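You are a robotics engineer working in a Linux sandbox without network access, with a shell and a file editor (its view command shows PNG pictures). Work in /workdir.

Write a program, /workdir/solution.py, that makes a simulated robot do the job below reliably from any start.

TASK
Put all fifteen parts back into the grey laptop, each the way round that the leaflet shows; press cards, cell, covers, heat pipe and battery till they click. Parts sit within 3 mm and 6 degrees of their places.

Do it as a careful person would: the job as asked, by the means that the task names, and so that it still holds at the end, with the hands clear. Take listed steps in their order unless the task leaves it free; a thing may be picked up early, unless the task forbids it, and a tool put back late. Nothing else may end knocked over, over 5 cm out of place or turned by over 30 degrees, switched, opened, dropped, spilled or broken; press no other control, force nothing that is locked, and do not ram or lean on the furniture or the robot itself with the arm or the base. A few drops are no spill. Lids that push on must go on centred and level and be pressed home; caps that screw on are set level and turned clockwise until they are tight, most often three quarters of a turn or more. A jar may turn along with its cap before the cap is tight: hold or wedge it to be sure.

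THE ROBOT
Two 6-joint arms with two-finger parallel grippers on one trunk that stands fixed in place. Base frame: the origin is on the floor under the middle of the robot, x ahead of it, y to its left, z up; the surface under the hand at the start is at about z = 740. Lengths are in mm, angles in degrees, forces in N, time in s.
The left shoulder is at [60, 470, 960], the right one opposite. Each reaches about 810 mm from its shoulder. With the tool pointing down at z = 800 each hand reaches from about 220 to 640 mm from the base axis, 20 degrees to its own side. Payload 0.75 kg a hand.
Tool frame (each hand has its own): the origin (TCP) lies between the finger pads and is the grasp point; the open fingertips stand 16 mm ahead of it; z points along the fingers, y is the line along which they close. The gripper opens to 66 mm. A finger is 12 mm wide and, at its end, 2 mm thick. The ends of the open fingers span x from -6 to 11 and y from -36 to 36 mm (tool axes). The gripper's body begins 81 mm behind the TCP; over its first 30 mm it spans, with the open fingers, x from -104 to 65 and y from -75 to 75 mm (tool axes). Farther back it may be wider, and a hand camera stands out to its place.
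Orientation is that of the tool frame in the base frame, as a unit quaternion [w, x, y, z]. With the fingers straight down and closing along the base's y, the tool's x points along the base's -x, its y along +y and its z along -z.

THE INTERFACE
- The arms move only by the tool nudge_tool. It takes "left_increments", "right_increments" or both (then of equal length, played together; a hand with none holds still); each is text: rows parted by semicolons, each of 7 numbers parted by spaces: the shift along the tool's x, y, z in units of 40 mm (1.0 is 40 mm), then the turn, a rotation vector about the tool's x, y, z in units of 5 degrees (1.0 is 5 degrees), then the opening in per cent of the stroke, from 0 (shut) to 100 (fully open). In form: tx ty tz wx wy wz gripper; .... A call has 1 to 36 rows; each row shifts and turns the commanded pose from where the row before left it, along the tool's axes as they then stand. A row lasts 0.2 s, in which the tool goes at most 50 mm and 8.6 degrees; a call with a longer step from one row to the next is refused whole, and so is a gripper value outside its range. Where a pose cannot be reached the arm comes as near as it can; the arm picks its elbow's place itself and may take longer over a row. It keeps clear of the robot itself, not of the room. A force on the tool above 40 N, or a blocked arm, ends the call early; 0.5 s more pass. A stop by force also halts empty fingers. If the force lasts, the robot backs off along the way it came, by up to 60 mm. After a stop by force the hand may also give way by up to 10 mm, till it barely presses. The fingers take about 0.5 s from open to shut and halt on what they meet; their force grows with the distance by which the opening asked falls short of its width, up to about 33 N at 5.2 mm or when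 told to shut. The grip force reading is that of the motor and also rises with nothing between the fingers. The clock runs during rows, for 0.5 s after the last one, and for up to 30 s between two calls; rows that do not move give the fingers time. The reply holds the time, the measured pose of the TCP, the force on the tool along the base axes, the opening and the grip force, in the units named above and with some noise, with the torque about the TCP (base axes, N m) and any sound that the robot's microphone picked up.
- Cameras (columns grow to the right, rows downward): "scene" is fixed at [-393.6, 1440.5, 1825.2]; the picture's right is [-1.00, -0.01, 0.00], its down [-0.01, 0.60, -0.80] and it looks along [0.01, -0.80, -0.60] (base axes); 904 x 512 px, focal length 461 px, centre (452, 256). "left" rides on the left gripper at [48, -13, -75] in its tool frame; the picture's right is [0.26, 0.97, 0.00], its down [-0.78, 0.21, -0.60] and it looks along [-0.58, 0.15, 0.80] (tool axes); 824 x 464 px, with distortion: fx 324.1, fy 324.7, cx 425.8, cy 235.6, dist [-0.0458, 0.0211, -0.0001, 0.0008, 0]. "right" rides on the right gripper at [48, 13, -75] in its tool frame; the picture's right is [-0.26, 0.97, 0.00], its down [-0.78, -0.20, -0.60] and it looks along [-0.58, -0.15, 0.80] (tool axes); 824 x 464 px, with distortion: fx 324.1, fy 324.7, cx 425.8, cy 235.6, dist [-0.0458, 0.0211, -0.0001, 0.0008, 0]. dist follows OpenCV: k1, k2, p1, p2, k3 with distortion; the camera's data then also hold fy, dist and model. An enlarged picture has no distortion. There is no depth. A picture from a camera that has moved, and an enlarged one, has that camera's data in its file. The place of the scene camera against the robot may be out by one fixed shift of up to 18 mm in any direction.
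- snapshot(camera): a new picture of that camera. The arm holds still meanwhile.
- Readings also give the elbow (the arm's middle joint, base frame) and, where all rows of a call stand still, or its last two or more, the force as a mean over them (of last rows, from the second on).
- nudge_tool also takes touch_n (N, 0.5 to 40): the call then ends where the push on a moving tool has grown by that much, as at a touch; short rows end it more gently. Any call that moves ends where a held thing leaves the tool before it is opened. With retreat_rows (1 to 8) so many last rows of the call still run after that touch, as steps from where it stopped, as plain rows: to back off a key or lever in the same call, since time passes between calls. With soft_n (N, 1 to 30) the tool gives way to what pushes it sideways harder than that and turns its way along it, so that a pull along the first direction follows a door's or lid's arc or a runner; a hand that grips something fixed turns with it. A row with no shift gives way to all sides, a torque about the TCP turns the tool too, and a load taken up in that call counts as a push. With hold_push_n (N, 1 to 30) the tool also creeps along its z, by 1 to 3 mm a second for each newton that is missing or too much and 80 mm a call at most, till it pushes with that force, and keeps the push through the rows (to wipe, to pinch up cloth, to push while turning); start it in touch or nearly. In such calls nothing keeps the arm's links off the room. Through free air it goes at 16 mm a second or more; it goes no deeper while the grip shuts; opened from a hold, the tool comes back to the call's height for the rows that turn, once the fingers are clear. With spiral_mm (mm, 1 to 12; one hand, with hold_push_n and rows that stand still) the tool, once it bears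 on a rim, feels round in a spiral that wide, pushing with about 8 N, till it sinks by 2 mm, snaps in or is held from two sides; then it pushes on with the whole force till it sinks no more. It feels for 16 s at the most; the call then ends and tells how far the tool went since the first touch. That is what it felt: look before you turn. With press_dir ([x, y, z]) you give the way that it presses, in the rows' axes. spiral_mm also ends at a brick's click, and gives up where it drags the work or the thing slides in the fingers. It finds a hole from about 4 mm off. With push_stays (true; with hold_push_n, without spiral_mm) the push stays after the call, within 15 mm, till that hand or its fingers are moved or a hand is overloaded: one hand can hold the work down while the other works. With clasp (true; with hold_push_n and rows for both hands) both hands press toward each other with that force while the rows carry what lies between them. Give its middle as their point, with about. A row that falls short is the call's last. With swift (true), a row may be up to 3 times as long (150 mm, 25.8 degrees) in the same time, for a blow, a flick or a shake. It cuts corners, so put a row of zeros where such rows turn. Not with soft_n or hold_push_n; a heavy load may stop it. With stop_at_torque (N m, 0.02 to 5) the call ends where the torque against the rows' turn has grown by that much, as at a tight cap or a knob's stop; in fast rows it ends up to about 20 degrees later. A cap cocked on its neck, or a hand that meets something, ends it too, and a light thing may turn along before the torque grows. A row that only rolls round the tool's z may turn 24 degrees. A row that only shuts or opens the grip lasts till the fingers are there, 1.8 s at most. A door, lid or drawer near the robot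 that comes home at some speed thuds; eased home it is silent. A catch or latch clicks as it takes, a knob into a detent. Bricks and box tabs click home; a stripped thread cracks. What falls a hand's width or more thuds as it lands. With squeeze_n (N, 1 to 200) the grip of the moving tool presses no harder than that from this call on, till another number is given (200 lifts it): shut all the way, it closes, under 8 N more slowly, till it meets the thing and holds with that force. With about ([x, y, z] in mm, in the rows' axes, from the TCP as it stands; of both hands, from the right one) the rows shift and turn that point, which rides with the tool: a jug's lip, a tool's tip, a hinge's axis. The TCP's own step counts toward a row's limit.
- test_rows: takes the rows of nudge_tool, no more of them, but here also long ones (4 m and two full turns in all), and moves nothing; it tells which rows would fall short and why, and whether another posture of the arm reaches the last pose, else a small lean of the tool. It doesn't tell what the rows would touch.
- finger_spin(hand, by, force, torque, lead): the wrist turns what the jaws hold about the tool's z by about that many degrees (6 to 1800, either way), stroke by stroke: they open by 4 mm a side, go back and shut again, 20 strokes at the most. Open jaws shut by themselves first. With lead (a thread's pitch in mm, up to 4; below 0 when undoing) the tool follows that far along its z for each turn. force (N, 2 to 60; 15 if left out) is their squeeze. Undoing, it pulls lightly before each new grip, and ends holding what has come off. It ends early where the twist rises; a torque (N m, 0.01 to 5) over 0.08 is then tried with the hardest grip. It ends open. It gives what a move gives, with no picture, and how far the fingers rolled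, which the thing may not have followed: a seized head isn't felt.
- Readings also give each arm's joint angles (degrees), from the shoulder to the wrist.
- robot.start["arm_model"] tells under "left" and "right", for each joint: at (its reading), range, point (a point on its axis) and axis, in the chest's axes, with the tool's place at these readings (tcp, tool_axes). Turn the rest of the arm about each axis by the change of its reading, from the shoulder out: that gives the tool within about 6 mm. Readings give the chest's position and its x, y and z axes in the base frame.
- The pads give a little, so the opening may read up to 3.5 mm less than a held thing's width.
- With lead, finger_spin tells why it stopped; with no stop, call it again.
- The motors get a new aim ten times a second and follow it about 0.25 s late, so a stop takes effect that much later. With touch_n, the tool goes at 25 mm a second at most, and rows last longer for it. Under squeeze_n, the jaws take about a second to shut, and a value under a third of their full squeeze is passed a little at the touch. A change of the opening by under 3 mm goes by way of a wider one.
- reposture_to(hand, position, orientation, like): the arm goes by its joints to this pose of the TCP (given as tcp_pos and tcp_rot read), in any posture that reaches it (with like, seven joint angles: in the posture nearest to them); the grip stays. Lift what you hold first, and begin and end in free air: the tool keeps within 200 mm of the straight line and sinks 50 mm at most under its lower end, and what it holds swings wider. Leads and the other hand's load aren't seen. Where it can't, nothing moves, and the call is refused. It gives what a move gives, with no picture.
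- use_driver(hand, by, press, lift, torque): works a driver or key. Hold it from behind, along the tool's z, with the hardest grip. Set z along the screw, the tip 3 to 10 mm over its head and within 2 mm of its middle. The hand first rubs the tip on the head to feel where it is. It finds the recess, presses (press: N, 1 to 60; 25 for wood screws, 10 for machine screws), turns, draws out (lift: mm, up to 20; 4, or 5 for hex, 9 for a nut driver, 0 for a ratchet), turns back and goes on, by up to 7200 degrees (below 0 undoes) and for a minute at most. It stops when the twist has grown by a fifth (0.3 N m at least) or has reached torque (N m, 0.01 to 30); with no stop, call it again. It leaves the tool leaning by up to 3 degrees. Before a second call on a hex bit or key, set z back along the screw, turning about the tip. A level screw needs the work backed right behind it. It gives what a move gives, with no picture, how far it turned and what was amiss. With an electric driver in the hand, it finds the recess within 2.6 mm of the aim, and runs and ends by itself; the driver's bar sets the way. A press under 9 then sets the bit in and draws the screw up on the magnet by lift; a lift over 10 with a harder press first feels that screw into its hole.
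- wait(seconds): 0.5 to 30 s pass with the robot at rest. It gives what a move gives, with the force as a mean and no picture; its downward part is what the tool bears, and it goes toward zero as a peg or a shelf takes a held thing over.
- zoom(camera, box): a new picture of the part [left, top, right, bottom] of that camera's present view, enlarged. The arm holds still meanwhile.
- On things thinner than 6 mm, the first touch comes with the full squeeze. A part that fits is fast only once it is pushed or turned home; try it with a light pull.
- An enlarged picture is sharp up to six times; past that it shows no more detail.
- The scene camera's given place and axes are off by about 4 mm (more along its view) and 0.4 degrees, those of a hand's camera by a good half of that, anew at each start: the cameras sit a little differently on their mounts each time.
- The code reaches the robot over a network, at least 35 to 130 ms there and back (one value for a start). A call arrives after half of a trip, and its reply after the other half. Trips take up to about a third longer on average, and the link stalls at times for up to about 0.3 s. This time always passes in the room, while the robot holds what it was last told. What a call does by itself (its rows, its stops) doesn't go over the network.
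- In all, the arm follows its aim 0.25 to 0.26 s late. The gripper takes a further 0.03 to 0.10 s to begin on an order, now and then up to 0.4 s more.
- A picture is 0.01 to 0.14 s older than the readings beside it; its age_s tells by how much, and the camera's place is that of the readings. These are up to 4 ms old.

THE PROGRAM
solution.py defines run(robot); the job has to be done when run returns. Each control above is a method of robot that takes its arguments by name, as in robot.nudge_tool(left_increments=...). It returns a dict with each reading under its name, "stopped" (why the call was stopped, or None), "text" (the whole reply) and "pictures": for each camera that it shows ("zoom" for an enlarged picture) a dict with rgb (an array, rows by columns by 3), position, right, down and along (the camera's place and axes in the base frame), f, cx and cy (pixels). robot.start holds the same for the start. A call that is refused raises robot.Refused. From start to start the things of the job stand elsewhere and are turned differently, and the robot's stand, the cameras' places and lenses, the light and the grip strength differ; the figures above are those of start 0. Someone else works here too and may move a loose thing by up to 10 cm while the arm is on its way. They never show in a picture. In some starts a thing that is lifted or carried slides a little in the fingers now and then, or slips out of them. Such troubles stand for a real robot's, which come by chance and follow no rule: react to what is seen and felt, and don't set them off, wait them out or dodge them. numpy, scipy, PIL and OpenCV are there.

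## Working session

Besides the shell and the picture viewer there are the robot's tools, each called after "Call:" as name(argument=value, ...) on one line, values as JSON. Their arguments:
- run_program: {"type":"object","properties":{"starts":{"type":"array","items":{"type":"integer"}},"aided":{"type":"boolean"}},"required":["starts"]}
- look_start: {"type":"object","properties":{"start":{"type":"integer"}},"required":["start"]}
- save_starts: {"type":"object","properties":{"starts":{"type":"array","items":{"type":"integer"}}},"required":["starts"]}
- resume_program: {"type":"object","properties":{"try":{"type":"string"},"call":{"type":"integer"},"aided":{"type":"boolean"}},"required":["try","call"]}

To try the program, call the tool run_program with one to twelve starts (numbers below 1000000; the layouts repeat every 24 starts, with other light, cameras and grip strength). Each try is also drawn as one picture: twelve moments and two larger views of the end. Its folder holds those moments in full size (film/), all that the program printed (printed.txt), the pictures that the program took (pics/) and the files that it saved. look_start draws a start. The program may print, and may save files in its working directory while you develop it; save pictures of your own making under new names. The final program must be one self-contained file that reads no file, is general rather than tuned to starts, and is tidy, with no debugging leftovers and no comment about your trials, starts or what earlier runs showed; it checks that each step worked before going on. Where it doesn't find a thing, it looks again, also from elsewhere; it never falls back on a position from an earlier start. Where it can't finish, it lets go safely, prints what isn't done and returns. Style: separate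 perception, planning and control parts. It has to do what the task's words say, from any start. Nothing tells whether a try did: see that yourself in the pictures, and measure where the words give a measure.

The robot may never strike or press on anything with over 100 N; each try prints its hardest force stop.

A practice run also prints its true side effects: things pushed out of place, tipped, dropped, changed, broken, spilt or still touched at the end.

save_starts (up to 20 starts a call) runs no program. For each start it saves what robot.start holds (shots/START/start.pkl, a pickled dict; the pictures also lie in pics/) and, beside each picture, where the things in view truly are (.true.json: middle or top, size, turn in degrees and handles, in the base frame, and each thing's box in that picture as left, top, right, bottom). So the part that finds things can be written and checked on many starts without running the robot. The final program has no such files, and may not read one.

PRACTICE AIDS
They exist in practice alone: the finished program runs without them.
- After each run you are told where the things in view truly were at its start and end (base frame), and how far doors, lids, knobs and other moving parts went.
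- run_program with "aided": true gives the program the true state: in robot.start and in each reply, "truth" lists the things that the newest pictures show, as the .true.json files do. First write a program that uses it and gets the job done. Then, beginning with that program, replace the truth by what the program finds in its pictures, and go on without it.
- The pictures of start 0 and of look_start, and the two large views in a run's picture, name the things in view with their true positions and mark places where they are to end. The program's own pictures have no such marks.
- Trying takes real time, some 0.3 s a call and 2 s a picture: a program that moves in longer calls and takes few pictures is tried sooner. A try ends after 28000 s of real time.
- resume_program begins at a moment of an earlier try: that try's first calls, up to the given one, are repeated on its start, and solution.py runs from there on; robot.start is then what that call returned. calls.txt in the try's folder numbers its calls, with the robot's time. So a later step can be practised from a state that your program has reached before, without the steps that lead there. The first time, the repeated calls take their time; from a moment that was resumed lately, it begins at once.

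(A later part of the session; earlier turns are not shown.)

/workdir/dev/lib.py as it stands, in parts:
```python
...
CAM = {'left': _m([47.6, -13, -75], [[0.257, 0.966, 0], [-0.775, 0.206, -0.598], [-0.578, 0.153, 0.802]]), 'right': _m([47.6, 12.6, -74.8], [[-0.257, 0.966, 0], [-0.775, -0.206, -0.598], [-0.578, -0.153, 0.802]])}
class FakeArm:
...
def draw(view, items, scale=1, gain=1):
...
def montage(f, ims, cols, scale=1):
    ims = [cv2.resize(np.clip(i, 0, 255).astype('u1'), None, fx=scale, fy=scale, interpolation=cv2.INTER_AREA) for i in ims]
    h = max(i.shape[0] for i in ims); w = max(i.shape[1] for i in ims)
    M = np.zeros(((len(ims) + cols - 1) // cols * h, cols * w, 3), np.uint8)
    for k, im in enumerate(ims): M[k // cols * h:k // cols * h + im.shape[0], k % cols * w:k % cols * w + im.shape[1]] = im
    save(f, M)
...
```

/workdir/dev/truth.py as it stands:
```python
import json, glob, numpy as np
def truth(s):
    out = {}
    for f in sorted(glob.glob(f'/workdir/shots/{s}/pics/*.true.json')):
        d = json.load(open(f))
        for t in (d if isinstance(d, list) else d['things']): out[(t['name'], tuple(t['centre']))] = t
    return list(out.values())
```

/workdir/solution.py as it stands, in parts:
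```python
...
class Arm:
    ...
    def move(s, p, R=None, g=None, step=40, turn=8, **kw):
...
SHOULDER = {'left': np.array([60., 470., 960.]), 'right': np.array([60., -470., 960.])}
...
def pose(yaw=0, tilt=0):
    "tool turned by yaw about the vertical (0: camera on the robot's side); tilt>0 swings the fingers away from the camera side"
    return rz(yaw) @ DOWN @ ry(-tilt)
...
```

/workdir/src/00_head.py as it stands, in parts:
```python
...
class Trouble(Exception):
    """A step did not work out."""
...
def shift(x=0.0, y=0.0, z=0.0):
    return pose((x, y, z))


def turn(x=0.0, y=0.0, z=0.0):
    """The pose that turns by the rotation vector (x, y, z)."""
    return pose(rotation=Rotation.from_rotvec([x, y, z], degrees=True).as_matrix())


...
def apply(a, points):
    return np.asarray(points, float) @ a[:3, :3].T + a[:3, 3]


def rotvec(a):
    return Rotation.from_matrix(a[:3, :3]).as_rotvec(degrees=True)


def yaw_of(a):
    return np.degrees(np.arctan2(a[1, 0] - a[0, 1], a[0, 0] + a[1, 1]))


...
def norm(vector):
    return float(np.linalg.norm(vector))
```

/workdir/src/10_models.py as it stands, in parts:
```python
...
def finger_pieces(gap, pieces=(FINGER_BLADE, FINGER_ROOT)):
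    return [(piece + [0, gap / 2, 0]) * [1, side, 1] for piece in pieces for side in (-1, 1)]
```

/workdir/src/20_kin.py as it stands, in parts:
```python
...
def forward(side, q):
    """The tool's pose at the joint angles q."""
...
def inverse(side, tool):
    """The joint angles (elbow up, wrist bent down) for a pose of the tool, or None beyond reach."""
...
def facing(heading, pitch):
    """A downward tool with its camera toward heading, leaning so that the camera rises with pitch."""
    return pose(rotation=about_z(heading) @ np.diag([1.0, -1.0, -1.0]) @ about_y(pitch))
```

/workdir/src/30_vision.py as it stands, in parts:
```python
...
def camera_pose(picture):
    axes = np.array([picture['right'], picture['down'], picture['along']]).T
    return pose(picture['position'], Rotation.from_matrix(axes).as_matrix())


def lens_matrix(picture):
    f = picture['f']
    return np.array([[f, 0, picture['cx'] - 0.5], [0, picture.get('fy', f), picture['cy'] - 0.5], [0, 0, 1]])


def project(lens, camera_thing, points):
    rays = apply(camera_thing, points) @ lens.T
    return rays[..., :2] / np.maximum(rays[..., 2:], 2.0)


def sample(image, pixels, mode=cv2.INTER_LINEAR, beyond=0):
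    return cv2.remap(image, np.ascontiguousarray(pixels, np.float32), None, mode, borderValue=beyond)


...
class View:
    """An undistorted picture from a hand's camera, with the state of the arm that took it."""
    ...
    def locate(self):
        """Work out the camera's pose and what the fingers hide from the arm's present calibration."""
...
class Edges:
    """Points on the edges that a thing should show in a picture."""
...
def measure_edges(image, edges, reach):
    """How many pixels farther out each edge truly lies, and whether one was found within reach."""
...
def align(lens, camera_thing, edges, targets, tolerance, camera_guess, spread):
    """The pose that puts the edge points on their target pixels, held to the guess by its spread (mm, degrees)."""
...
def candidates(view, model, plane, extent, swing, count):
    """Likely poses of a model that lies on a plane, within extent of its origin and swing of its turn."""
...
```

View /tmp/v/b.png

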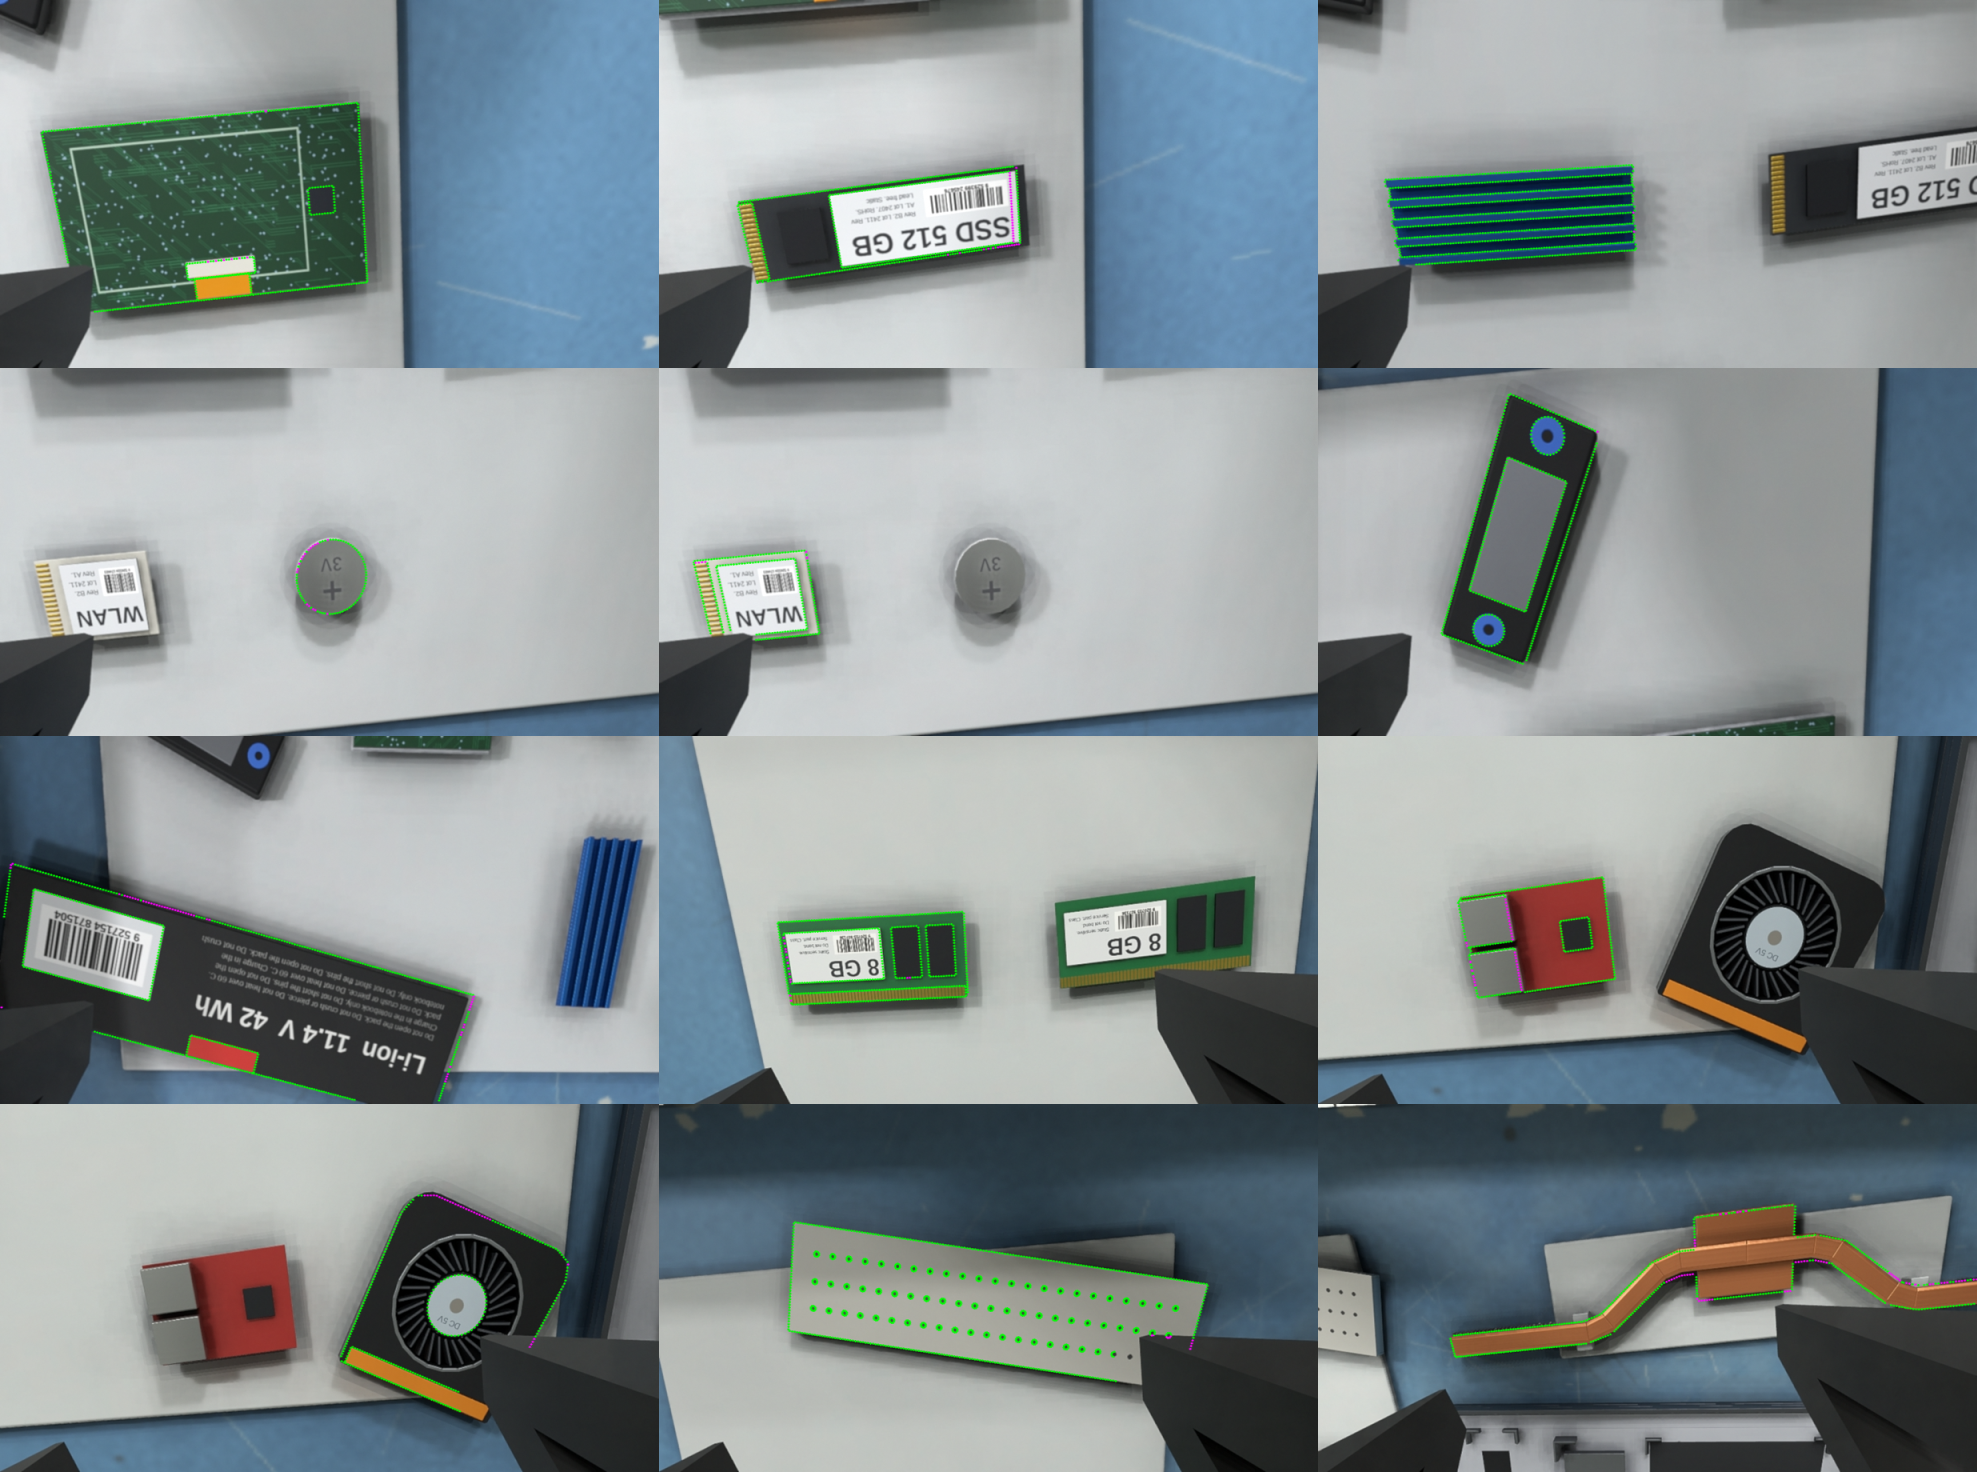

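```bash
cd /workdir; cat > src/35_calib.py <<'E'

# ---------------------------------------------------------------- perception: calibration

def finger_edges(lens, mount, gap, size):
    """The outline of both fingers near their tips, which stands dark against whatever lies behind."""
    points, normals = [], []
    for blade in finger_pieces(gap, [FINGER_BLADE]):
        pixels = project(lens, inv(mount), blade)
        hull = cv2.convexHull(pixels.astype(np.float32), returnPoints=False)[:, 0]
        for a, b in zip(hull, np.roll(hull, -1)):
            along = pixels[b] - pixels[a]
            line = np.linspace(blade[a], blade[b], int(norm(blade[b] - blade[a]) * 2) + 2)[1:-1]
            points += [point for point in line if point[2] > -15]
            normals += [np.array([along[1], -along[0]]) / norm(along)] * (len(points) - len(normals))
    points, normals = np.array(points), np.array(normals)
    pixels = project(lens, inv(mount), points)
    inside = ((pixels > 8) & (pixels < np.array(size) - 8)).all(1)
    return Edges(points[inside], pixels[inside], normals[inside], -np.ones((inside.sum(), 3)), np.ones(inside.sum()))


def calibrate_mount(arm, views):
    """Find where the camera truly sits, from the fingers in pictures that share one framing."""
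    image, lens, gap = np.mean([view.image for view in views], axis=0), views[0].lens, views[0].gap
    size, logs = image.shape[1::-1], np.log(image.mean(2) + 10)
    edges = finger_edges(lens, arm.mount, gap, size)

    def contrast(mount):
        pixels = project(lens, inv(mount), edges.points)
        sides = sample(logs, pixels[:, None] + np.array([-3, 3])[:, None] * edges.normals[:, None], beyond=np.nan)
        return np.nansum(np.minimum(sides[:, 1] - sides[:, 0], 0.5))

    trials = itertools.product(np.arange(-9, 9.1, 0.75), np.arange(-9, 9.1, 0.75), (-6, -3, 0, 3, 6))
    guess = mount = max((arm.mount @ shift(*by) for by in trials), key=contrast)
    for reach in (8, 6, 4, 3, 2, 2):
        edges = finger_edges(lens, mount, gap, size)
        offsets, found = measure_edges(image, edges, reach)
        targets = edges.pixels + np.where(found, offsets, 1e3)[:, None] * edges.normals
        mount = inv(align(lens, inv(mount), edges, targets, reach / 2, inv(guess), np.array([5, 5, 5, 0.1, 0.1, 0.1])))
    arm.mount = mount
    return found.mean()


def calibrate_joints(arms, sightings, world_laptop):
    """Fit the arms' joint offsets and the laptop's pose to (view, camera_laptop) pairs.

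    Returns the pose and, for each pair, by how many mm it disagrees.
    """
    marks = np.array([[x, y, 0] for x in (-120, 120) for y in (-80, 80)])
    spread = np.r_[np.tile([1.0, 1.0, 1.0, 3.0, 3.0, 3.0], len(arms)), 50, 50, 3, 10]

    def unpack(values):
        return dict(zip(arms, values[:-4].reshape(-1, 6))), world_laptop @ shift(*values[-4:-1]) @ turn(z=values[-1])

    def misses(values):
        offsets, laptop = unpack(values)
        return np.array([apply(forward(view.arm.side, view.joints + offsets[view.arm]) @ view.arm.mount @ seen, marks)
                         - apply(laptop, marks) for view, seen in sightings])

    best = least_squares(lambda values: np.r_[misses(values).ravel() / 1.2, values / spread],
                         np.zeros(len(spread)), loss='soft_l1').x
    offsets, laptop = unpack(best)
    for arm in arms:
        arm.offsets = offsets[arm]
    return laptop, np.linalg.norm(misses(best), axis=2).mean(1)
E
cat > src/50_plan.py <<'E'

# ---------------------------------------------------------------- planning: postures and paths

TABLE = 740.0
PLATFORM_FRONT, PLATFORM_FOOT, PLATFORM_TOP, BASE_RADIUS = 175.0, 785.0, 835.0, 105.0
# Points on the gripper's body, the block opposite its camera, the camera and the wrist, in the tool's frame.
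GRIPPER = np.array([[x, y, z] for xs, ys, zs in (((-35, 30), (-75, 75), (-81, -111)), ((-104,), (-24, 24), (-81, -125)),
                                                 ((70,), (-38, 38), (-72, -125)), ((-45, 45), (-45, 45), (-200,)))
                    for x in xs for y in ys for z in zs], float)


def posture(side, tool):
    """The joint angles for a pose of the tool, or None where the arm cannot take it or meets the robot."""
    q = inverse(side, tool)
    if q is None or (q < LOWEST_JOINTS).any() or (q > HIGHEST_JOINTS).any():
        return None
    points = apply(tool, GRIPPER)
    by_platform = (points[:, 0] < PLATFORM_FRONT + 12) & (points[:, 2] < PLATFORM_TOP + 15)
    by_base = np.linalg.norm(points[:, :2] - SHOULDER[side][:2], axis=1) < BASE_RADIUS
    return None if by_platform.any() or by_base.any() else q


def bearing(side, point):
    """The direction from an arm's shoulder to a point."""
    return math.degrees(math.atan2(point[1] - SHOULDER[side][1], point[0] - SHOULDER[side][0]))


def viewpoint(side, mount, target, distance, heading):
    """A posture that shows target in the part of the picture above the fingers, from as steeply as it can."""
    upright = facing(heading, 16.0) @ shift(*-apply(mount, distance * np.array([0, -0.33, 0.94])))
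    outward = bearing(side, target)
    for lean in (0, -10, 10, -20, 20, -30, -40):
        q = posture(side, shift(*target) @ turn(z=outward) @ turn(y=lean) @ turn(z=-outward) @ upright)
        if q is not None:
            return q
    return None


def spaced(side, start, end, step):
    """Joint angles from start (left out) to end, so close that the tool goes step mm at most between them."""
    for count in itertools.count(1):
        path = np.linspace(start, end, count + 1)
        tools = [forward(side, q) for q in path]
        moves = [inv(a) @ b for a, b in zip(tools, tools[1:])]
        if all(norm(move[:3, 3]) <= step and norm(rotvec(move)) <= step * 0.18 for move in moves):
            return list(path[1:])
E
cat > src/60_control.py <<'E'

# ---------------------------------------------------------------- control

STROKE = 66.0
PLAY = np.array([0.3, 2.7, 0.55, 0.42, 0.5, 0.6])    # how far a joint's aim must swing back before it reverses
WIDE_FRAME = [190, 0, 660, 264]


class Arm:
    """One arm with its gripper and camera. Poses and joint angles are true ones: readings plus offsets."""

    def __init__(self, robot, side):
        self.robot, self.side = robot, side
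        self.offsets = np.zeros(6)
        self.take_readings(robot.start)
        self.aim, self.opening = self.read.copy(), STROKE
        self.sag = np.array([0.05, -0.9, 0.5, 0.0, 0.0, 0.0])    # aim less reading in the middle of the play
        picture = robot.start['pictures'][side]
        self.lens = lens_matrix(picture)
        self.mount = self.given_mount = inv(forward(side, self.read)) @ camera_pose(picture)

    def take_readings(self, reply):
        rotation = Rotation.from_quat(reply[self.side + '_tcp_rot'], scalar_first=True).as_matrix()
        self.read = inverse(self.side, pose(reply[self.side + '_tcp_pos'], rotation))
        if self.read is None:
            self.read = np.delete(reply[self.side + '_joint angles'], 2)
        self.gap, self.reply = reply[self.side + '_finger_gap'], reply

    @property
    def joints(self):
        return self.read + self.offsets

    @property
    def tool(self):
        return forward(self.side, self.joints)

    def look(self, frame=WIDE_FRAME):
        picture = self.robot.zoom(camera=self.side, box=frame)['pictures']['zoom']
        read = inverse(self.side, camera_pose(picture) @ inv(self.given_mount))
        self.read = self.read if read is None else read
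        return View(picture, self, self.read, self.gap)

    def send(self, aims, rest=0):
        """Play aims for the joints as rows, and then some rows of rest."""
        steps = []
        for aim in aims:
            for q in spaced(self.side, self.aim, aim, 47.0):
                steps.append(inv(forward(self.side, self.aim)) @ forward(self.side, q))
                self.aim = q
        rows = [' '.join(f'{value:.5f}' for value in (*step[:3, 3] / 40, *rotvec(step) / 5, self.opening / STROKE * 100))
                for step in steps + [np.eye(4)] * rest]
        for first in range(0, len(rows), 36):
            reply = self.robot.nudge_tool(**{self.side + '_increments': ';'.join(rows[first:first + 36])})
            self.take_readings(reply)
            if reply['stopped']:
                raise Trouble(reply['stopped'])

    def follow(self, path, rest=0, moving=np.ones(6, bool)):
        """Go through a list of joint angles, leading each joint by its friction; the others keep their aims."""
        aims, last, way = [], self.joints, np.zeros(6)
        for q in path:
            way = np.where(np.abs(q - last) > 0.02, np.sign(q - last), way)
            aims.append(np.where(moving, q - self.offsets + self.sag + way * PLAY / 2, self.aim))
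            last = q
        self.send(aims, rest)
        self.sag = np.where(moving & (way != 0), self.aim - self.read - way * PLAY / 2, self.sag)

    def go(self, q, step=45.0, rest=1):
        self.follow(spaced(self.side, self.joints, q, step), rest)

    def set_opening(self, opening, rest=3):
        self.opening = float(np.clip(opening, 0, STROKE))
        self.send([], rest)
E
cat > dev/hook.py <<'E'

# ---- development only
import pickle, time
np.set_printoptions(suppress=True, precision=2, linewidth=200)
LOG = []
_look = Arm.look
def _logged_look(self, frame=WIDE_FRAME):
    v = _look(self, frame)
    v.number = len(LOG)
    LOG.append(dict(side=self.side, jpg=cv2.imencode('.png', v.image.astype('u1'))[1], lens=v.lens, joints=v.joints, gap=v.gap, offsets=self.offsets.copy(), mount=self.mount.copy(), given=self.given_mount, frame=list(frame), t=self.reply['time_s'], tag=TAG[0]))
    return v
TAG = ['']
Arm.look = _logged_look
def dump(**extra): pickle.dump(dict(views=LOG, **extra), open('log.pkl', 'wb'))
E
cat > dev/x1.py <<'E'
def run(robot):
    arms = [Arm(robot, 'right'), Arm(robot, 'left')]
    t0 = time.time()
    lap = None
    for arm in arms:
        s = -SENSE[arm.side]; views = []
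        ys = (230, 390, 550)
        for y in ys:
            TAG[0] = 'sweep'
            arm.go(viewpoint(arm.side, arm.mount, [490, s * y, 750], 450, -s * 75)); views.append(arm.look())
        if arm.side == 'right':
            TAG[0] = 'first'
            arm.go(viewpoint(arm.side, arm.mount, [500, 40, 750], 450, 165)); v = arm.look(); views.append(v)
            C = candidates(v, LAPTOP, shift(520, 50, 750) @ turn(z=-90), (200, 200), 25, 3)
            S = max((fit(v, LAPTOP.prisms, c, (20, 20, 20, 5, 5, 5), 10) for c in C), key=lambda s: s.support)
            print('laptop', S.pose[:3, 3], S.support); lap = S.pose
        TAG[0] = 'calib'
        for u, d, h in ((0, 330, 180), (-s * 50, 260, 90), (-s * 50, 260, -90), (0, 300, -s * 40)):
            target = apply(lap, [u, -30, 0]); q = viewpoint(arm.side, arm.mount, target, d, bearing(arm.side, target) + h)
            print(arm.side, q)
            if q is not None: arm.go(q); views.append(arm.look())
        arm.go(viewpoint(arm.side, arm.mount, [400, s * 470, 750], 350, -s * 75))
        print('mount', calibrate_mount(arm, views), (inv(arm.given_mount) @ arm.mount)[:3, 3], arm.reply['time_s'], time.time() - t0)
    dump()
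E
cat > dev/mk.sh <<'E'
#!/bin/bash
cd /workdir; cat src/*.py > solution.py; if [ -n "$1" ]; then cat dev/hook.py "$@" >> solution.py; fi; python -c "import ast;ast.parse(open('solution.py').read())" && wc -l solution.py
E
chmod +x dev/mk.sh; dev/mk.sh dev/x1.py; cat > /tmp/p.py <<'E'
exec(open('dev/lib.py').read())
for side in CAM:
    s=-SENSE[side]
    for y in (230,390,550): print(side,y,viewpoint(side,CAM[side],[490,s*y,750],450,-s*75))
    print(viewpoint(side,CAM[side],[500,40,750],450,165), viewpoint(side,CAM[side],[400,s*470,750],350,-s*75))
    for X,Y in ((448,30),(598,30),(548,-20),(498,130)):
        lap=shift(X,Y,750)@turn(z=-90)
        for u, d, h in ((0, 330, 180), (-s * 50, 260, 90), (-s * 50, 260, -90), (0, 300, -s * 40)):
            target = apply(lap, [u, -30, 0]); q = viewpoint(side, CAM[side], target, d, bearing(side, target) + h); print(X,Y,q, None if q is None else forward(side,q)[:3,3])
E
python /tmp/p.py
```

```text
698 solution.py
left 230 [ 20.73  23.88  47.9   13.08  98.49 128.77]
left 390 [  0.43  15.96  60.18  15.61  99.15 108.57]
left 550 [-19.97  23.22  48.97  16.83 108.46  90.31]
[ 42.31  36.22  28.23   8.47 109.67  29.21] [-12.86  -2.3  103.39  16.31  78.76  88.97]
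448 30 [52.29 27.1  65.87 -0.1  83.04  1.43] [368.34  71.83 984.9 ]
448 30 [ 55.77  37.88  60.73 -15.92  84.01 -79.64] [397.65  70.54 923.02]
448 30 [39.33 41.33 54.51 15.86 86.61 80.6 ] [438.35  89.46 923.02]
448 30 [ 44.63  34.42  59.16  11.87  75.5  131.88] [428.15  50.67 962.75]
598 30 [42.23 34.77 56.78 -0.34 74.46  1.39] [481.75  88.67 970.25]
598 30 [ 45.15  53.08  33.84 -17.23  85.54 -80.75] [525.83  85.4  919.22]
598 30 [29.18 38.57 63.31 21.22 62.28 71.5 ] [539.15 129.12 914.91]
598 30 [ 35.06  44.72  43.61  13.12  70.84 131.21] [546.61  76.21 957.85]
548 -20 [48.27 34.42 57.39 -0.34 74.2   1.39] [438.39  47.41 970.25]
548 -20 [ 51.56  50.72  38.34 -17.3   83.51 -80.04] [476.69  40.02 919.22]
548 -20 [35.43 37.36 65.47 21.43 61.42 71.01] [494.75  82.   914.91]
548 -20 [ 41.08  44.26  44.46  13.16  70.46 131.1 ] [501.58  28.2  957.85]
498 130 [ 41.12  37.93  46.07   0.14 102.     1.33] [443.31 134.79 992.41]
498 130 [ 44.21  31.47  71.91 -16.08  79.54 -77.85] [450.07 166.5  923.02]
498 130 [26.83 34.37 66.91 16.   81.51 78.66] [485.93 193.5  923.02]
498 130 [ 33.1   26.23  72.94  12.32  70.14 130.19] [474.   152.24 962.75]
right 230 [ 20.69  23.99  47.69  13.09  98.6  128.76]
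right 390 [  0.41  16.06  59.99  15.62  99.24 108.57]
right 550 [-19.97  23.35  48.72  16.84 108.58  90.34]
[41.85 17.23 67.65 17.76 74.89 51.44] [-12.87  -2.24 103.28  16.31  78.81  88.97]
448 30 [55.73 40.14 43.4  -0.09 92.46  1.33] [370.67 -14.59 985.1 ]
448 30 [43.1  37.11 62.88 18.07 73.3  75.99] [420.47 -51.35 921.83]
448 30 [ 59.17  52.08  34.44 -15.93  95.46 -83.58] [396.74 -12.28 923.22]
448 30 [ 48.65  50.99  28.88  11.39  88.84 135.15] [429.81   9.97 962.95]
598 30 [45.82 48.91 31.04 -0.31 86.05  1.26] [485.34 -33.79 970.45]
598 30 [33.76 49.11 43.82 19.69 70.48 75.48] [542.94 -70.85 915.23]
598 30 [ 49.5   45.07  52.32 -20.35  66.35 -73.64] [504.37 -47.71 910.31]
598 30 [ 38.39  38.12  60.72  17.37  51.19 124.68] [524.71 -42.45 946.88]
548 -20 [45.96 27.6  68.86 -0.38 69.54  1.55] [435.28 -83.72 970.45]
548 -20 [33.24 45.96 46.8  17.49 80.04 78.74] [ 514.79 -101.28  921.83]
548 -20 [ 49.23  41.9   54.75 -17.76  76.4  -77.34] [475.9  -78.29 919.34]
548 -20 [ 38.29  36.1   59.09  13.92  64.25 129.09] [499.92 -67.58 958.08]
498 130 [57.21 31.69 68.31 -0.7  56.01  1.69] [378.72  20.97 949.1 ]
498 130 [45.74 51.37 39.53 19.44 72.36 76.28] [453.96  25.07 915.23]
498 130 [ 61.31  46.86  48.98 -20.1   67.77 -74.31] [411.45  39.77 910.31]
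498 130 [ 49.78  41.37  54.85  16.7   53.64 125.82] [439.66  50.5  946.88]
```

```bash
cd /workdir; python - <<'E'
s=open('dev/x1.py').read()
s=s.replace("""    lap = None
    for arm in arms:
        s = -SENSE[arm.side]; views = []
""","""    lap = None; V = {}
    for arm in arms:
        s = -SENSE[arm.side]; views = V[arm] = []
""").replace("""        if arm.side == 'right':
""","""    for arm in arms:
        s = -SENSE[arm.side]; views = V[arm]
        if arm.side == 'right':
""")
open('dev/x1.py','w').write(s)
E
dev/mk.sh dev/x1.py
```

```text
700 solution.py
```

Call:
run_program(starts=[0,2,4,13])

```text
start 0: the program ran to its end; ended at 64 s after 32 calls; force stops 0; side effects: none; picture: runs/009_start0/film.png
truly, at the start (base frame, mm): laptop touchpad middle [382.0, 434.0, 754.0], turned -91.0 degrees; laptop speaker middle [297.0, 396.0, 750.0], turned 62.0 degrees; laptop speaker middle [657.0, -291.0, 745.0], turned -160.0 degrees; cooling fan middle [700.0, 305.0, 744.0], turned 60.0 degrees; cooling fan middle [536.0, -216.0, 749.0], turned -114.0 degrees; green memory module middle [373.0, -244.0, 754.0], turned -85.0 degrees; green memory module middle [378.0, -347.0, 754.0], turned -89.0 degrees; black drive card middle [462.0, 435.0, 754.0], turned -89.0 degrees; white wireless card middle [527.0, 296.0, 754.0], turned -91.0 degrees; clock cell middle [528.0, 361.0, 754.0], turned -91.0 degrees; red port board middle [533.0, -288.0, 756.0], turned -84.0 degrees; copper heat pipe middle [266.0, -1.0, 754.0], turned -86.0 degrees; blue heat spreader middle [460.0, 322.0, 754.0], turned -93.0 degrees; perforated shield middle [268.0, -264.0, 749.0], turned 80.0 degrees; slim battery middle [306.0, 293.0, 749.0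], turned 164.0 degrees; wide parts board middle [416.0, 378.0, 746.0], turned -91.0 degrees
truly, at the end (base frame, mm): laptop touchpad middle [382.0, 434.0, 754.0], turned -91.0 degrees; laptop speaker middle [297.0, 396.0, 750.0], turned 62.0 degrees; cooling fan middle [700.0, 305.0, 744.0], turned 60.0 degrees; cooling fan middle [536.0, -216.0, 749.0], turned -114.0 degrees; green memory module middle [378.0, -347.0, 754.0], turned -89.0 degrees; black drive card middle [462.0, 435.0, 754.0], turned -89.0 degrees; white wireless card middle [527.0, 296.0, 754.0], turned -91.0 degrees; clock cell middle [528.0, 361.0, 754.0], turned -91.0 degrees; copper heat pipe middle [266.0, -1.0, 754.0], turned -86.0 degrees; blue heat spreader middle [460.0, 322.0, 754.0], turned -93.0 degrees; perforated shield middle [268.0, -264.0, 749.0], turned 80.0 degrees; slim battery middle [306.0, 293.0, 749.0], turned 164.0 degrees; wide parts board middle [416.0, 378.0, 746.0], turned -91.0 degrees; narrow parts board middle [408.0, -294.0, 746.0], turned -87.0 degrees; folded blue t-shirt middle [425.0, 843.0, 769.0], turned -89.0 degrees; touchpad bracket middle [365.0, -830.0, 756.0], turned -92.0 degrees
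laptop [451.96  34.71 750.31] 0.9174253183515099
right [55.66 42.17 39.89 -0.1  93.93  1.36]
right [42.97 38.8  60.02 17.95 74.39 76.44]
right [ 58.91  55.29  28.42 -16.02  98.15 -84.4 ]
right [ 47.76  31.06  67.98  14.54  60.59 127.66]
mount 0.7446808510638298 [2.49 3.54 5.49] 43.6 48.318859338760376
left [51.65 27.28 65.77 -0.09 82.95  1.34]
left [ 55.43  37.86  61.07 -15.92  83.73 -79.45]
left [38.76 40.94 55.54 15.87 86.03 80.31]
left [ 44.06  34.08  60.02  11.9   75.   131.75]
mount 0.6875 [-1.54 -0.37  3.13] 64.2 67.77179288864136

start 2: the program ran to its end; ended at 61 s after 32 calls; force stops 0; side effects: none; picture: runs/009_start2/film.png
truly, at the start (base frame, mm): laptop touchpad middle [457.0, 340.0, 754.0], turned -91.0 degrees; laptop speaker middle [702.0, 227.0, 745.0], turned -92.0 degrees; laptop speaker middle [511.0, -511.0, 748.0], turned -98.0 degrees; cooling fan middle [432.0, 239.0, 749.0], turned -166.0 degrees; cooling fan middle [672.0, -315.0, 749.0], turned -47.0 degrees; green memory module middle [477.0, -342.0, 754.0], turned -86.0 degrees; green memory module middle [479.0, -446.0, 754.0], turned -90.0 degrees; black drive card middle [537.0, 341.0, 754.0], turned -89.0 degrees; white wireless card middle [600.0, 202.0, 754.0], turned -91.0 degrees; clock cell middle [602.0, 267.0, 754.0], turned -91.0 degrees; red port board middle [635.0, -390.0, 756.0], turned -85.0 degrees; copper heat pipe middle [357.0, -25.0, 754.0], turned -98.0 degrees; blue heat spreader middle [534.0, 228.0, 754.0], turned -93.0 degrees; perforated shield middle [387.0, -489.0, 749.0], turned -114.0 degrees; slim battery middle [339.0, 302.0, 749.0], turned 77.0 degrees; pipe rest middle [363.0, -26.0, 747.0], turned -98.0 degrees
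truly, at the end (base frame, mm): laptop touchpad middle [457.0, 340.0, 754.0], turned -91.0 degrees; laptop speaker middle [702.0, 227.0, 745.0], turned -92.0 degrees; laptop speaker middle [511.0, -511.0, 748.0], turned -98.0 degrees; cooling fan middle [432.0, 239.0, 749.0], turned -166.0 degrees; cooling fan middle [672.0, -315.0, 749.0], turned -47.0 degrees; green memory module middle [477.0, -342.0, 754.0], turned -86.0 degrees; green memory module middle [479.0, -446.0, 754.0], turned -90.0 degrees; black drive card middle [537.0, 341.0, 754.0], turned -89.0 degrees; white wireless card middle [600.0, 202.0, 754.0], turned -91.0 degrees; clock cell middle [602.0, 267.0, 754.0], turned -91.0 degrees; red port board middle [635.0, -390.0, 756.0], turned -85.0 degrees; copper heat pipe middle [357.0, -25.0, 754.0], turned -98.0 degrees; blue heat spreader middle [534.0, 228.0, 754.0], turned -93.0 degrees; perforated shield middle [387.0, -489.0, 749.0], turned -114.0 degrees; slim battery middle [339.0, 302.0, 749.0], turned 77.0 degrees; narrow parts board middle [510.0, -393.0, 746.0], turned -88.0 degrees
laptop [560.9  -64.07 754.3 ] 0.9462799464424965
right [41.99 43.14 37.32 -0.09 95.54  1.25]
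right [28.75 40.79 55.74 17.76 76.56 77.23]
right [ 45.46  37.56  61.99 -18.03  73.74 -76.07]
right [ 34.23  30.96  67.44  14.44  61.21 127.88]
mount 0.7473309608540926 [1.22 3.27 0.86] 40.5 47.977381467819214
left [49.9  49.72 28.92 -0.31 87.37  1.25]
left [ 53.97  44.12  53.63 -20.45  66.06 -73.35]
left [37.94 48.   45.46 19.8  70.02 75.14]
left [ 42.38  37.82  60.83  17.38  51.38 124.65]
mount 0.7535211267605634 [-1.52  3.95  0.41] 60.7 66.60106611251831

start 4: the program ran to its end; ended at 64 s after 32 calls; force stops 0; side effects: none; picture: runs/009_start4/film.png
truly, at the start (base frame, mm): laptop touchpad middle [495.0, 434.0, 754.0], turned -88.0 degrees; laptop speaker middle [745.0, 446.0, 745.0], turned 139.0 degrees; laptop speaker middle [650.0, -430.0, 750.0], turned 73.0 degrees; cooling fan middle [511.0, 285.0, 749.0], turned -25.0 degrees; cooling fan middle [638.0, -326.0, 749.0], turned -176.0 degrees; green memory module middle [577.0, -279.0, 754.0], turned -84.0 degrees; green memory module middle [585.0, -383.0, 754.0], turned -88.0 degrees; black drive card middle [575.0, 440.0, 754.0], turned -86.0 degrees; white wireless card middle [647.0, 305.0, 754.0], turned -88.0 degrees; clock cell middle [645.0, 370.0, 754.0], turned -88.0 degrees; red port board middle [737.0, -319.0, 756.0], turned -83.0 degrees; copper heat pipe middle [407.0, 33.0, 754.0], turned -96.0 degrees; blue heat spreader middle [579.0, 327.0, 754.0], turned -90.0 degrees; perforated shield middle [468.0, -413.0, 749.0], turned 64.0 degrees; slim battery middle [412.0, 375.0, 749.0], turned -88.0 degrees; wide parts board middle [532.0, 380.0, 746.0], turned -88.0 degrees
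truly, at the end (base frame, mm): laptop touchpad middle [495.0, 434.0, 754.0], turned -88.0 degrees; laptop speaker middle [745.0, 446.0, 745.0], turned 139.0 degrees; laptop speaker middle [650.0, -430.0, 750.0], turned 73.0 degrees; cooling fan middle [511.0, 285.0, 749.0], turned -25.0 degrees; cooling fan middle [638.0, -326.0, 749.0], turned -176.0 degrees; green memory module middle [577.0, -279.0, 754.0], turned -84.0 degrees; green memory module middle [585.0, -383.0, 754.0], turned -88.0 degrees; black drive card middle [575.0, 440.0, 754.0], turned -86.0 degrees; white wireless card middle [647.0, 305.0, 754.0], turned -88.0 degrees; clock cell middle [645.0, 370.0, 754.0], turned -88.0 degrees; red port board middle [737.0, -319.0, 756.0], turned -83.0 degrees; copper heat pipe middle [407.0, 33.0, 754.0], turned -96.0 degrees; blue heat spreader middle [579.0, 327.0, 754.0], turned -90.0 degrees; perforated shield middle [468.0, -413.0, 749.0], turned 64.0 degrees; slim battery middle [412.0, 375.0, 749.0], turned -88.0 degrees; wide parts board middle [532.0, 380.0, 746.0], turned -88.0 degrees
laptop [592.33  16.19 741.71] 0.9571073620860729
right [45.5  43.06 43.36 -0.35 79.58  1.44]
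right [33.01 45.39 52.   20.36 66.36 73.59]
right [ 49.26  41.67  59.95 -21.14  62.49 -71.7 ]
right [ 37.65  35.42  66.98  18.48  47.88 122.89]
mount 0.7018181818181818 [1.55 0.76 3.46] 42.8 48.0149781703949
left [43.26 36.34 55.46 -0.3  74.21  1.23]
left [ 46.38  55.7   30.47 -17.22  86.26 -80.96]
left [30.37 39.86 62.81 21.38 61.55 71.13]
left [ 36.3   45.8   43.19  13.15  70.19 131.12]
mount 0.6936619718309859 [0.   3.95 1.6 ] 63.5 65.9891037940979

start 13: the program ran to its end; ended at 63 s after 32 calls; force stops 0; side effects: none; picture: runs/009_start13/film.png
truly, at the start (base frame, mm): laptop touchpad middle [453.0, 506.0, 754.0], turned -90.0 degrees; laptop speaker middle [637.0, 632.0, 745.0], turned 19.0 degrees; laptop speaker middle [558.0, -276.0, 750.0], turned 158.0 degrees; cooling fan middle [448.0, 409.0, 749.0], turned 168.0 degrees; cooling fan middle [662.0, -313.0, 749.0], turned -86.0 degrees; green memory module middle [516.0, -140.0, 754.0], turned -92.0 degrees; green memory module middle [508.0, -244.0, 754.0], turned -96.0 degrees; black drive card middle [533.0, 509.0, 754.0], turned -88.0 degrees; white wireless card middle [599.0, 370.0, 754.0], turned -90.0 degrees; clock cell middle [599.0, 435.0, 754.0], turned -90.0 degrees; red port board middle [668.0, -204.0, 756.0], turned -91.0 degrees; copper heat pipe middle [349.0, 117.0, 754.0], turned -93.0 degrees; blue heat spreader middle [532.0, 396.0, 754.0], turned -92.0 degrees; perforated shield middle [435.0, -155.0, 749.0], turned 97.0 degrees; slim battery middle [346.0, 431.0, 749.0], turned 106.0 degrees; pipe rest middle [355.0, 116.0, 747.0], turned -93.0 degrees
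truly, at the end (base frame, mm): laptop touchpad middle [453.0, 506.0, 754.0], turned -90.0 degrees; laptop speaker middle [637.0, 632.0, 745.0], turned 19.0 degrees; cooling fan middle [448.0, 409.0, 749.0], turned 168.0 degrees; green memory module middle [516.0, -140.0, 754.0], turned -92.0 degrees; black drive card middle [533.0, 509.0, 754.0], turned -88.0 degrees; white wireless card middle [599.0, 370.0, 754.0], turned -90.0 degrees; clock cell middle [599.0, 435.0, 754.0], turned -90.0 degrees; red port board middle [668.0, -204.0, 756.0], turned -91.0 degrees; copper heat pipe middle [349.0, 117.0, 754.0], turned -93.0 degrees; blue heat spreader middle [532.0, 396.0, 754.0], turned -92.0 degrees; perforated shield middle [435.0, -155.0, 749.0], turned 97.0 degrees; slim battery middle [346.0, 431.0, 749.0], turned 106.0 degrees; wide parts board middle [488.0, 451.0, 746.0], turned -90.0 degrees; touchpad bracket middle [465.0, -730.0, 756.0], turned -92.0 degrees; parts board middle [510.0, -730.0, 746.0], turned -90.0 degrees; green touchpad middle [555.0, -730.0, 754.0], turned -87.0 degrees
laptop [532.96 128.66 745.04] 0.9674105460899863
right [54.84 36.14 61.36 -0.64 58.51  1.56]
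right [42.91 41.71 63.44 26.33 50.29 64.92]
right [ 58.64  54.3   35.63 -19.3   73.23 -76.75]
right [ 47.76  47.23  44.7   15.73  57.68 127.57]
mount 0.7562724014336918 [1.72 1.47 2.28] 43.8 50.09707736968994
left [ 38.94  49.95  24.55   0.15 111.5    1.38]
left [ 41.55  37.99  61.11 -15.94  83.51 -79.59]
left [25.32 41.83 54.18 15.87 86.42 80.66]
left [ 31.29  32.82  62.61  11.99  73.71 131.4 ]
mount 0.737410071942446 [2.32 0.69 1.06] 63.4 68.16136479377747
```

```bash
ls /workdir/runs
```

```text
003_start1
004_start0
005_start0
006_start0
007_start0
008_start0
009_start0
009_start13
009_start2
009_start4
```

```bash
cd /workdir; cat >> dev/lib.py <<'E'
def load(run, as_logged=False):
    L = pickle.load(open(f'/workdir/runs/{run}/log.pkl', 'rb')); arms = {}; views = []
    for k, l in enumerate(L['views']):
        if as_logged: a = FakeArm(l['side'], l['offsets'], l['mount'])
        else: a = arms.setdefault(l['side'], FakeArm(l['side'], None, l['given']))
        a.given_mount = l['given']; K = l['lens']
        v = View(dict(rgb=cv2.imdecode(l['jpg'], 1), f=K[0, 0], cx=K[0, 2] + .5, cy=K[1, 2] + .5), a, l['joints'], l['gap']); v.tag = l['tag']; v.t = l['t']; v.number = k; views.append(v)
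    return views, arms, L
def calib(views, arms):
    for a in arms.values(): calibrate_mount(a, [v for v in views if v.arm is a and v.tag in ('sweep', 'first', 'calib')])
    for v in views: v.locate()
    S = []
    for v in views:
        if v.tag in ('first', 'calib'):
            C = candidates(v, LAPTOP, shift(520, 50, 750) @ turn(z=-90), (200, 200), 25, 3)
            s = max((fit(v, LAPTOP.prisms, c, (20, 20, 20, 5, 5, 5), 10) for c in C), key=lambda s: s.support)
            S.append((v, inv(v.camera) @ s.pose)); v.support = s.support; lap = s.pose
    lap, miss = calibrate_joints(list(arms.values()), S, shift(*lap[:2, 3], 750) @ turn(z=yaw_of(lap)))
    for v in views: v.locate()
    return lap, miss, S
NAMES = {'laptop touchpad': TOUCHPAD, 'laptop speaker': SPEAKER, 'cooling fan': FAN, 'green memory module': MEMORY, 'black drive card': DRIVE, 'white wireless card': WIRELESS, 'clock cell': CELL, 'red port board': PORT_BOARD, 'copper heat pipe': HEAT_PIPE, 'blue heat spreader': SPREADER, 'perforated shield': SHIELD, 'slim battery': BATTERY}
def true_parts(s):
    return [(NAMES[t['name']], shift(t['centre'][0], t['centre'][1], t['centre'][2] - t['size'][2] / 2) @ turn(z=t['yaw']) @ shift(y=-7 if 'pipe' in t['name'] else 0), t) for t in truth(s % 24) if t['name'] in NAMES]
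E
cat > /tmp/p.py <<'E'
exec(open('dev/lib.py').read())
for s in (0,2,4,13):
    views,arms,L=load(f'009_start{s}'); t=time.time(); lap,miss,S=calib(views,arms)
    print(s,'lap',lap[:3,3],round(yaw_of(lap),2),miss,[round(float(v.support),2) for v,_ in S],round(time.time()-t,1))
    for a in arms.values(): print('  ',a.side,a.offsets,(a.mount-a.given_mount)[:3,3], a.mount[:3,3], rotvec(inv(a.given_mount)@a.mount))
    if s in(4,): montage('/tmp/v/a.png',[draw(v,[(m.prisms,T) for m,T,t in true_parts(s)]+[(LAPTOP.prisms,lap)]) for v in views[:12]],3,0.8)
    if s==0:
        ims=[]
        for a in arms.values():
            V=[v for v in views if v.arm is a]; im=np.mean([v.image for v in V],0); e=finger_edges(V[0].lens,a.mount,V[0].gap,im.shape[1::-1]); off,f=measure_edges(im,e,2)
            im=cv2.resize(im.astype('u1'),None,fx=2,fy=2)
            for p,o,ff in zip(e.pixels*2+.5,off,f): cv2.circle(im,tuple(p.astype(int)),1,(0,255,0) if ff else (255,0,255),-1)
            ims.append(im[400:])
        montage('/tmp/v/b.png',ims,1)
E
python /tmp/p.py
```

```text
0 lap [433.93  35.5  757.91] -89.63 [1.09 1.35 1.96 2.54 1.38 2.35 2.22 1.9  3.67] [0.92, 0.95, 0.85, 0.84, 0.83, 0.94, 0.83, 0.81, 0.83] 5.3
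   right [ 0.63 -0.43 -1.65  0.83  3.16  3.17] [-6.55  0.85  2.29] [ 41.45  12.95 -72.48] [ 0.01 -0.01  0.13]
   left [ 0.74 -1.55  0.82 -2.42  2.85 -3.7 ] [-1.91 -1.09  2.73] [ 46.33 -14.48 -72.54] [ 0.03  0.02 -0.14]
2 lap [547.78 -77.38 757.24] -91.18 [1.66 1.45 2.28 4.58 3.23 1.31 3.37 2.   1.77] [0.96, 0.93, 0.83, 0.88, 0.84, 0.94, 0.93, 0.9, 0.89] 5.7
   right [-1.52  0.43 -2.54  1.54  3.91  1.74] [-3.34  0.37 -1.27] [ 44.93  13.17 -76.04] [ 0.05  0.01 -0.07]
   left [-0.66  0.78 -3.32  2.9   1.34 -0.17] [-3.69 -0.59 -2.03] [ 44.64 -13.28 -77.25] [ 0.04  0.02 -0.1 ]
4 lap [596.12  37.7  757.15] -89.77 [1.42 1.95 1.87 2.2  2.59 3.6  2.74 1.99 3.3 ] [0.96, 0.94, 0.88, 0.94, 0.89, 0.95, 0.87, 0.89, 0.85] 5.2
   right [ 0.58  0.53 -2.68  0.47  0.85 -0.66] [-2.98  0.81  2.32] [ 45.11  12.83 -72.41] [ 0.03 -0.03  0.13]
   left [-1.59 -0.7   0.05  1.65  0.96 -0.56] [-3.99  1.07 -1.07] [ 43.82 -12.58 -76.41] [ 0.01  0.01 -0.09]Traceback (most recent call last):
  File "/tmp/p.py", line 6, in <module>
    if s in(4,): montage('/tmp/v/a.png',[draw(v,[(m.prisms,T) for m,T,t in true_parts(s)]+[(LAPTOP.prisms,lap)]) for v in views[:12]],3,0.8)
                                         ~~~~^^^^^^^^^^^^^^^^^^^^^^^^^^^^^^^^^^^^^^^^^^^^^^^^^^^^^^^^^^^^^^^^^^^
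  File "<string>", line 14, in draw
  File "/workdir/src/30_vision.py", line 95, in expected_edges
    beside = np.where((rim & (outer == owner))[:, None], 0.6 * colours[owner], colours[outer])
                                                                               ~~~~~~~^^^^^^^
IndexError: index -2 is out of bounds for axis 0 with size 1
```

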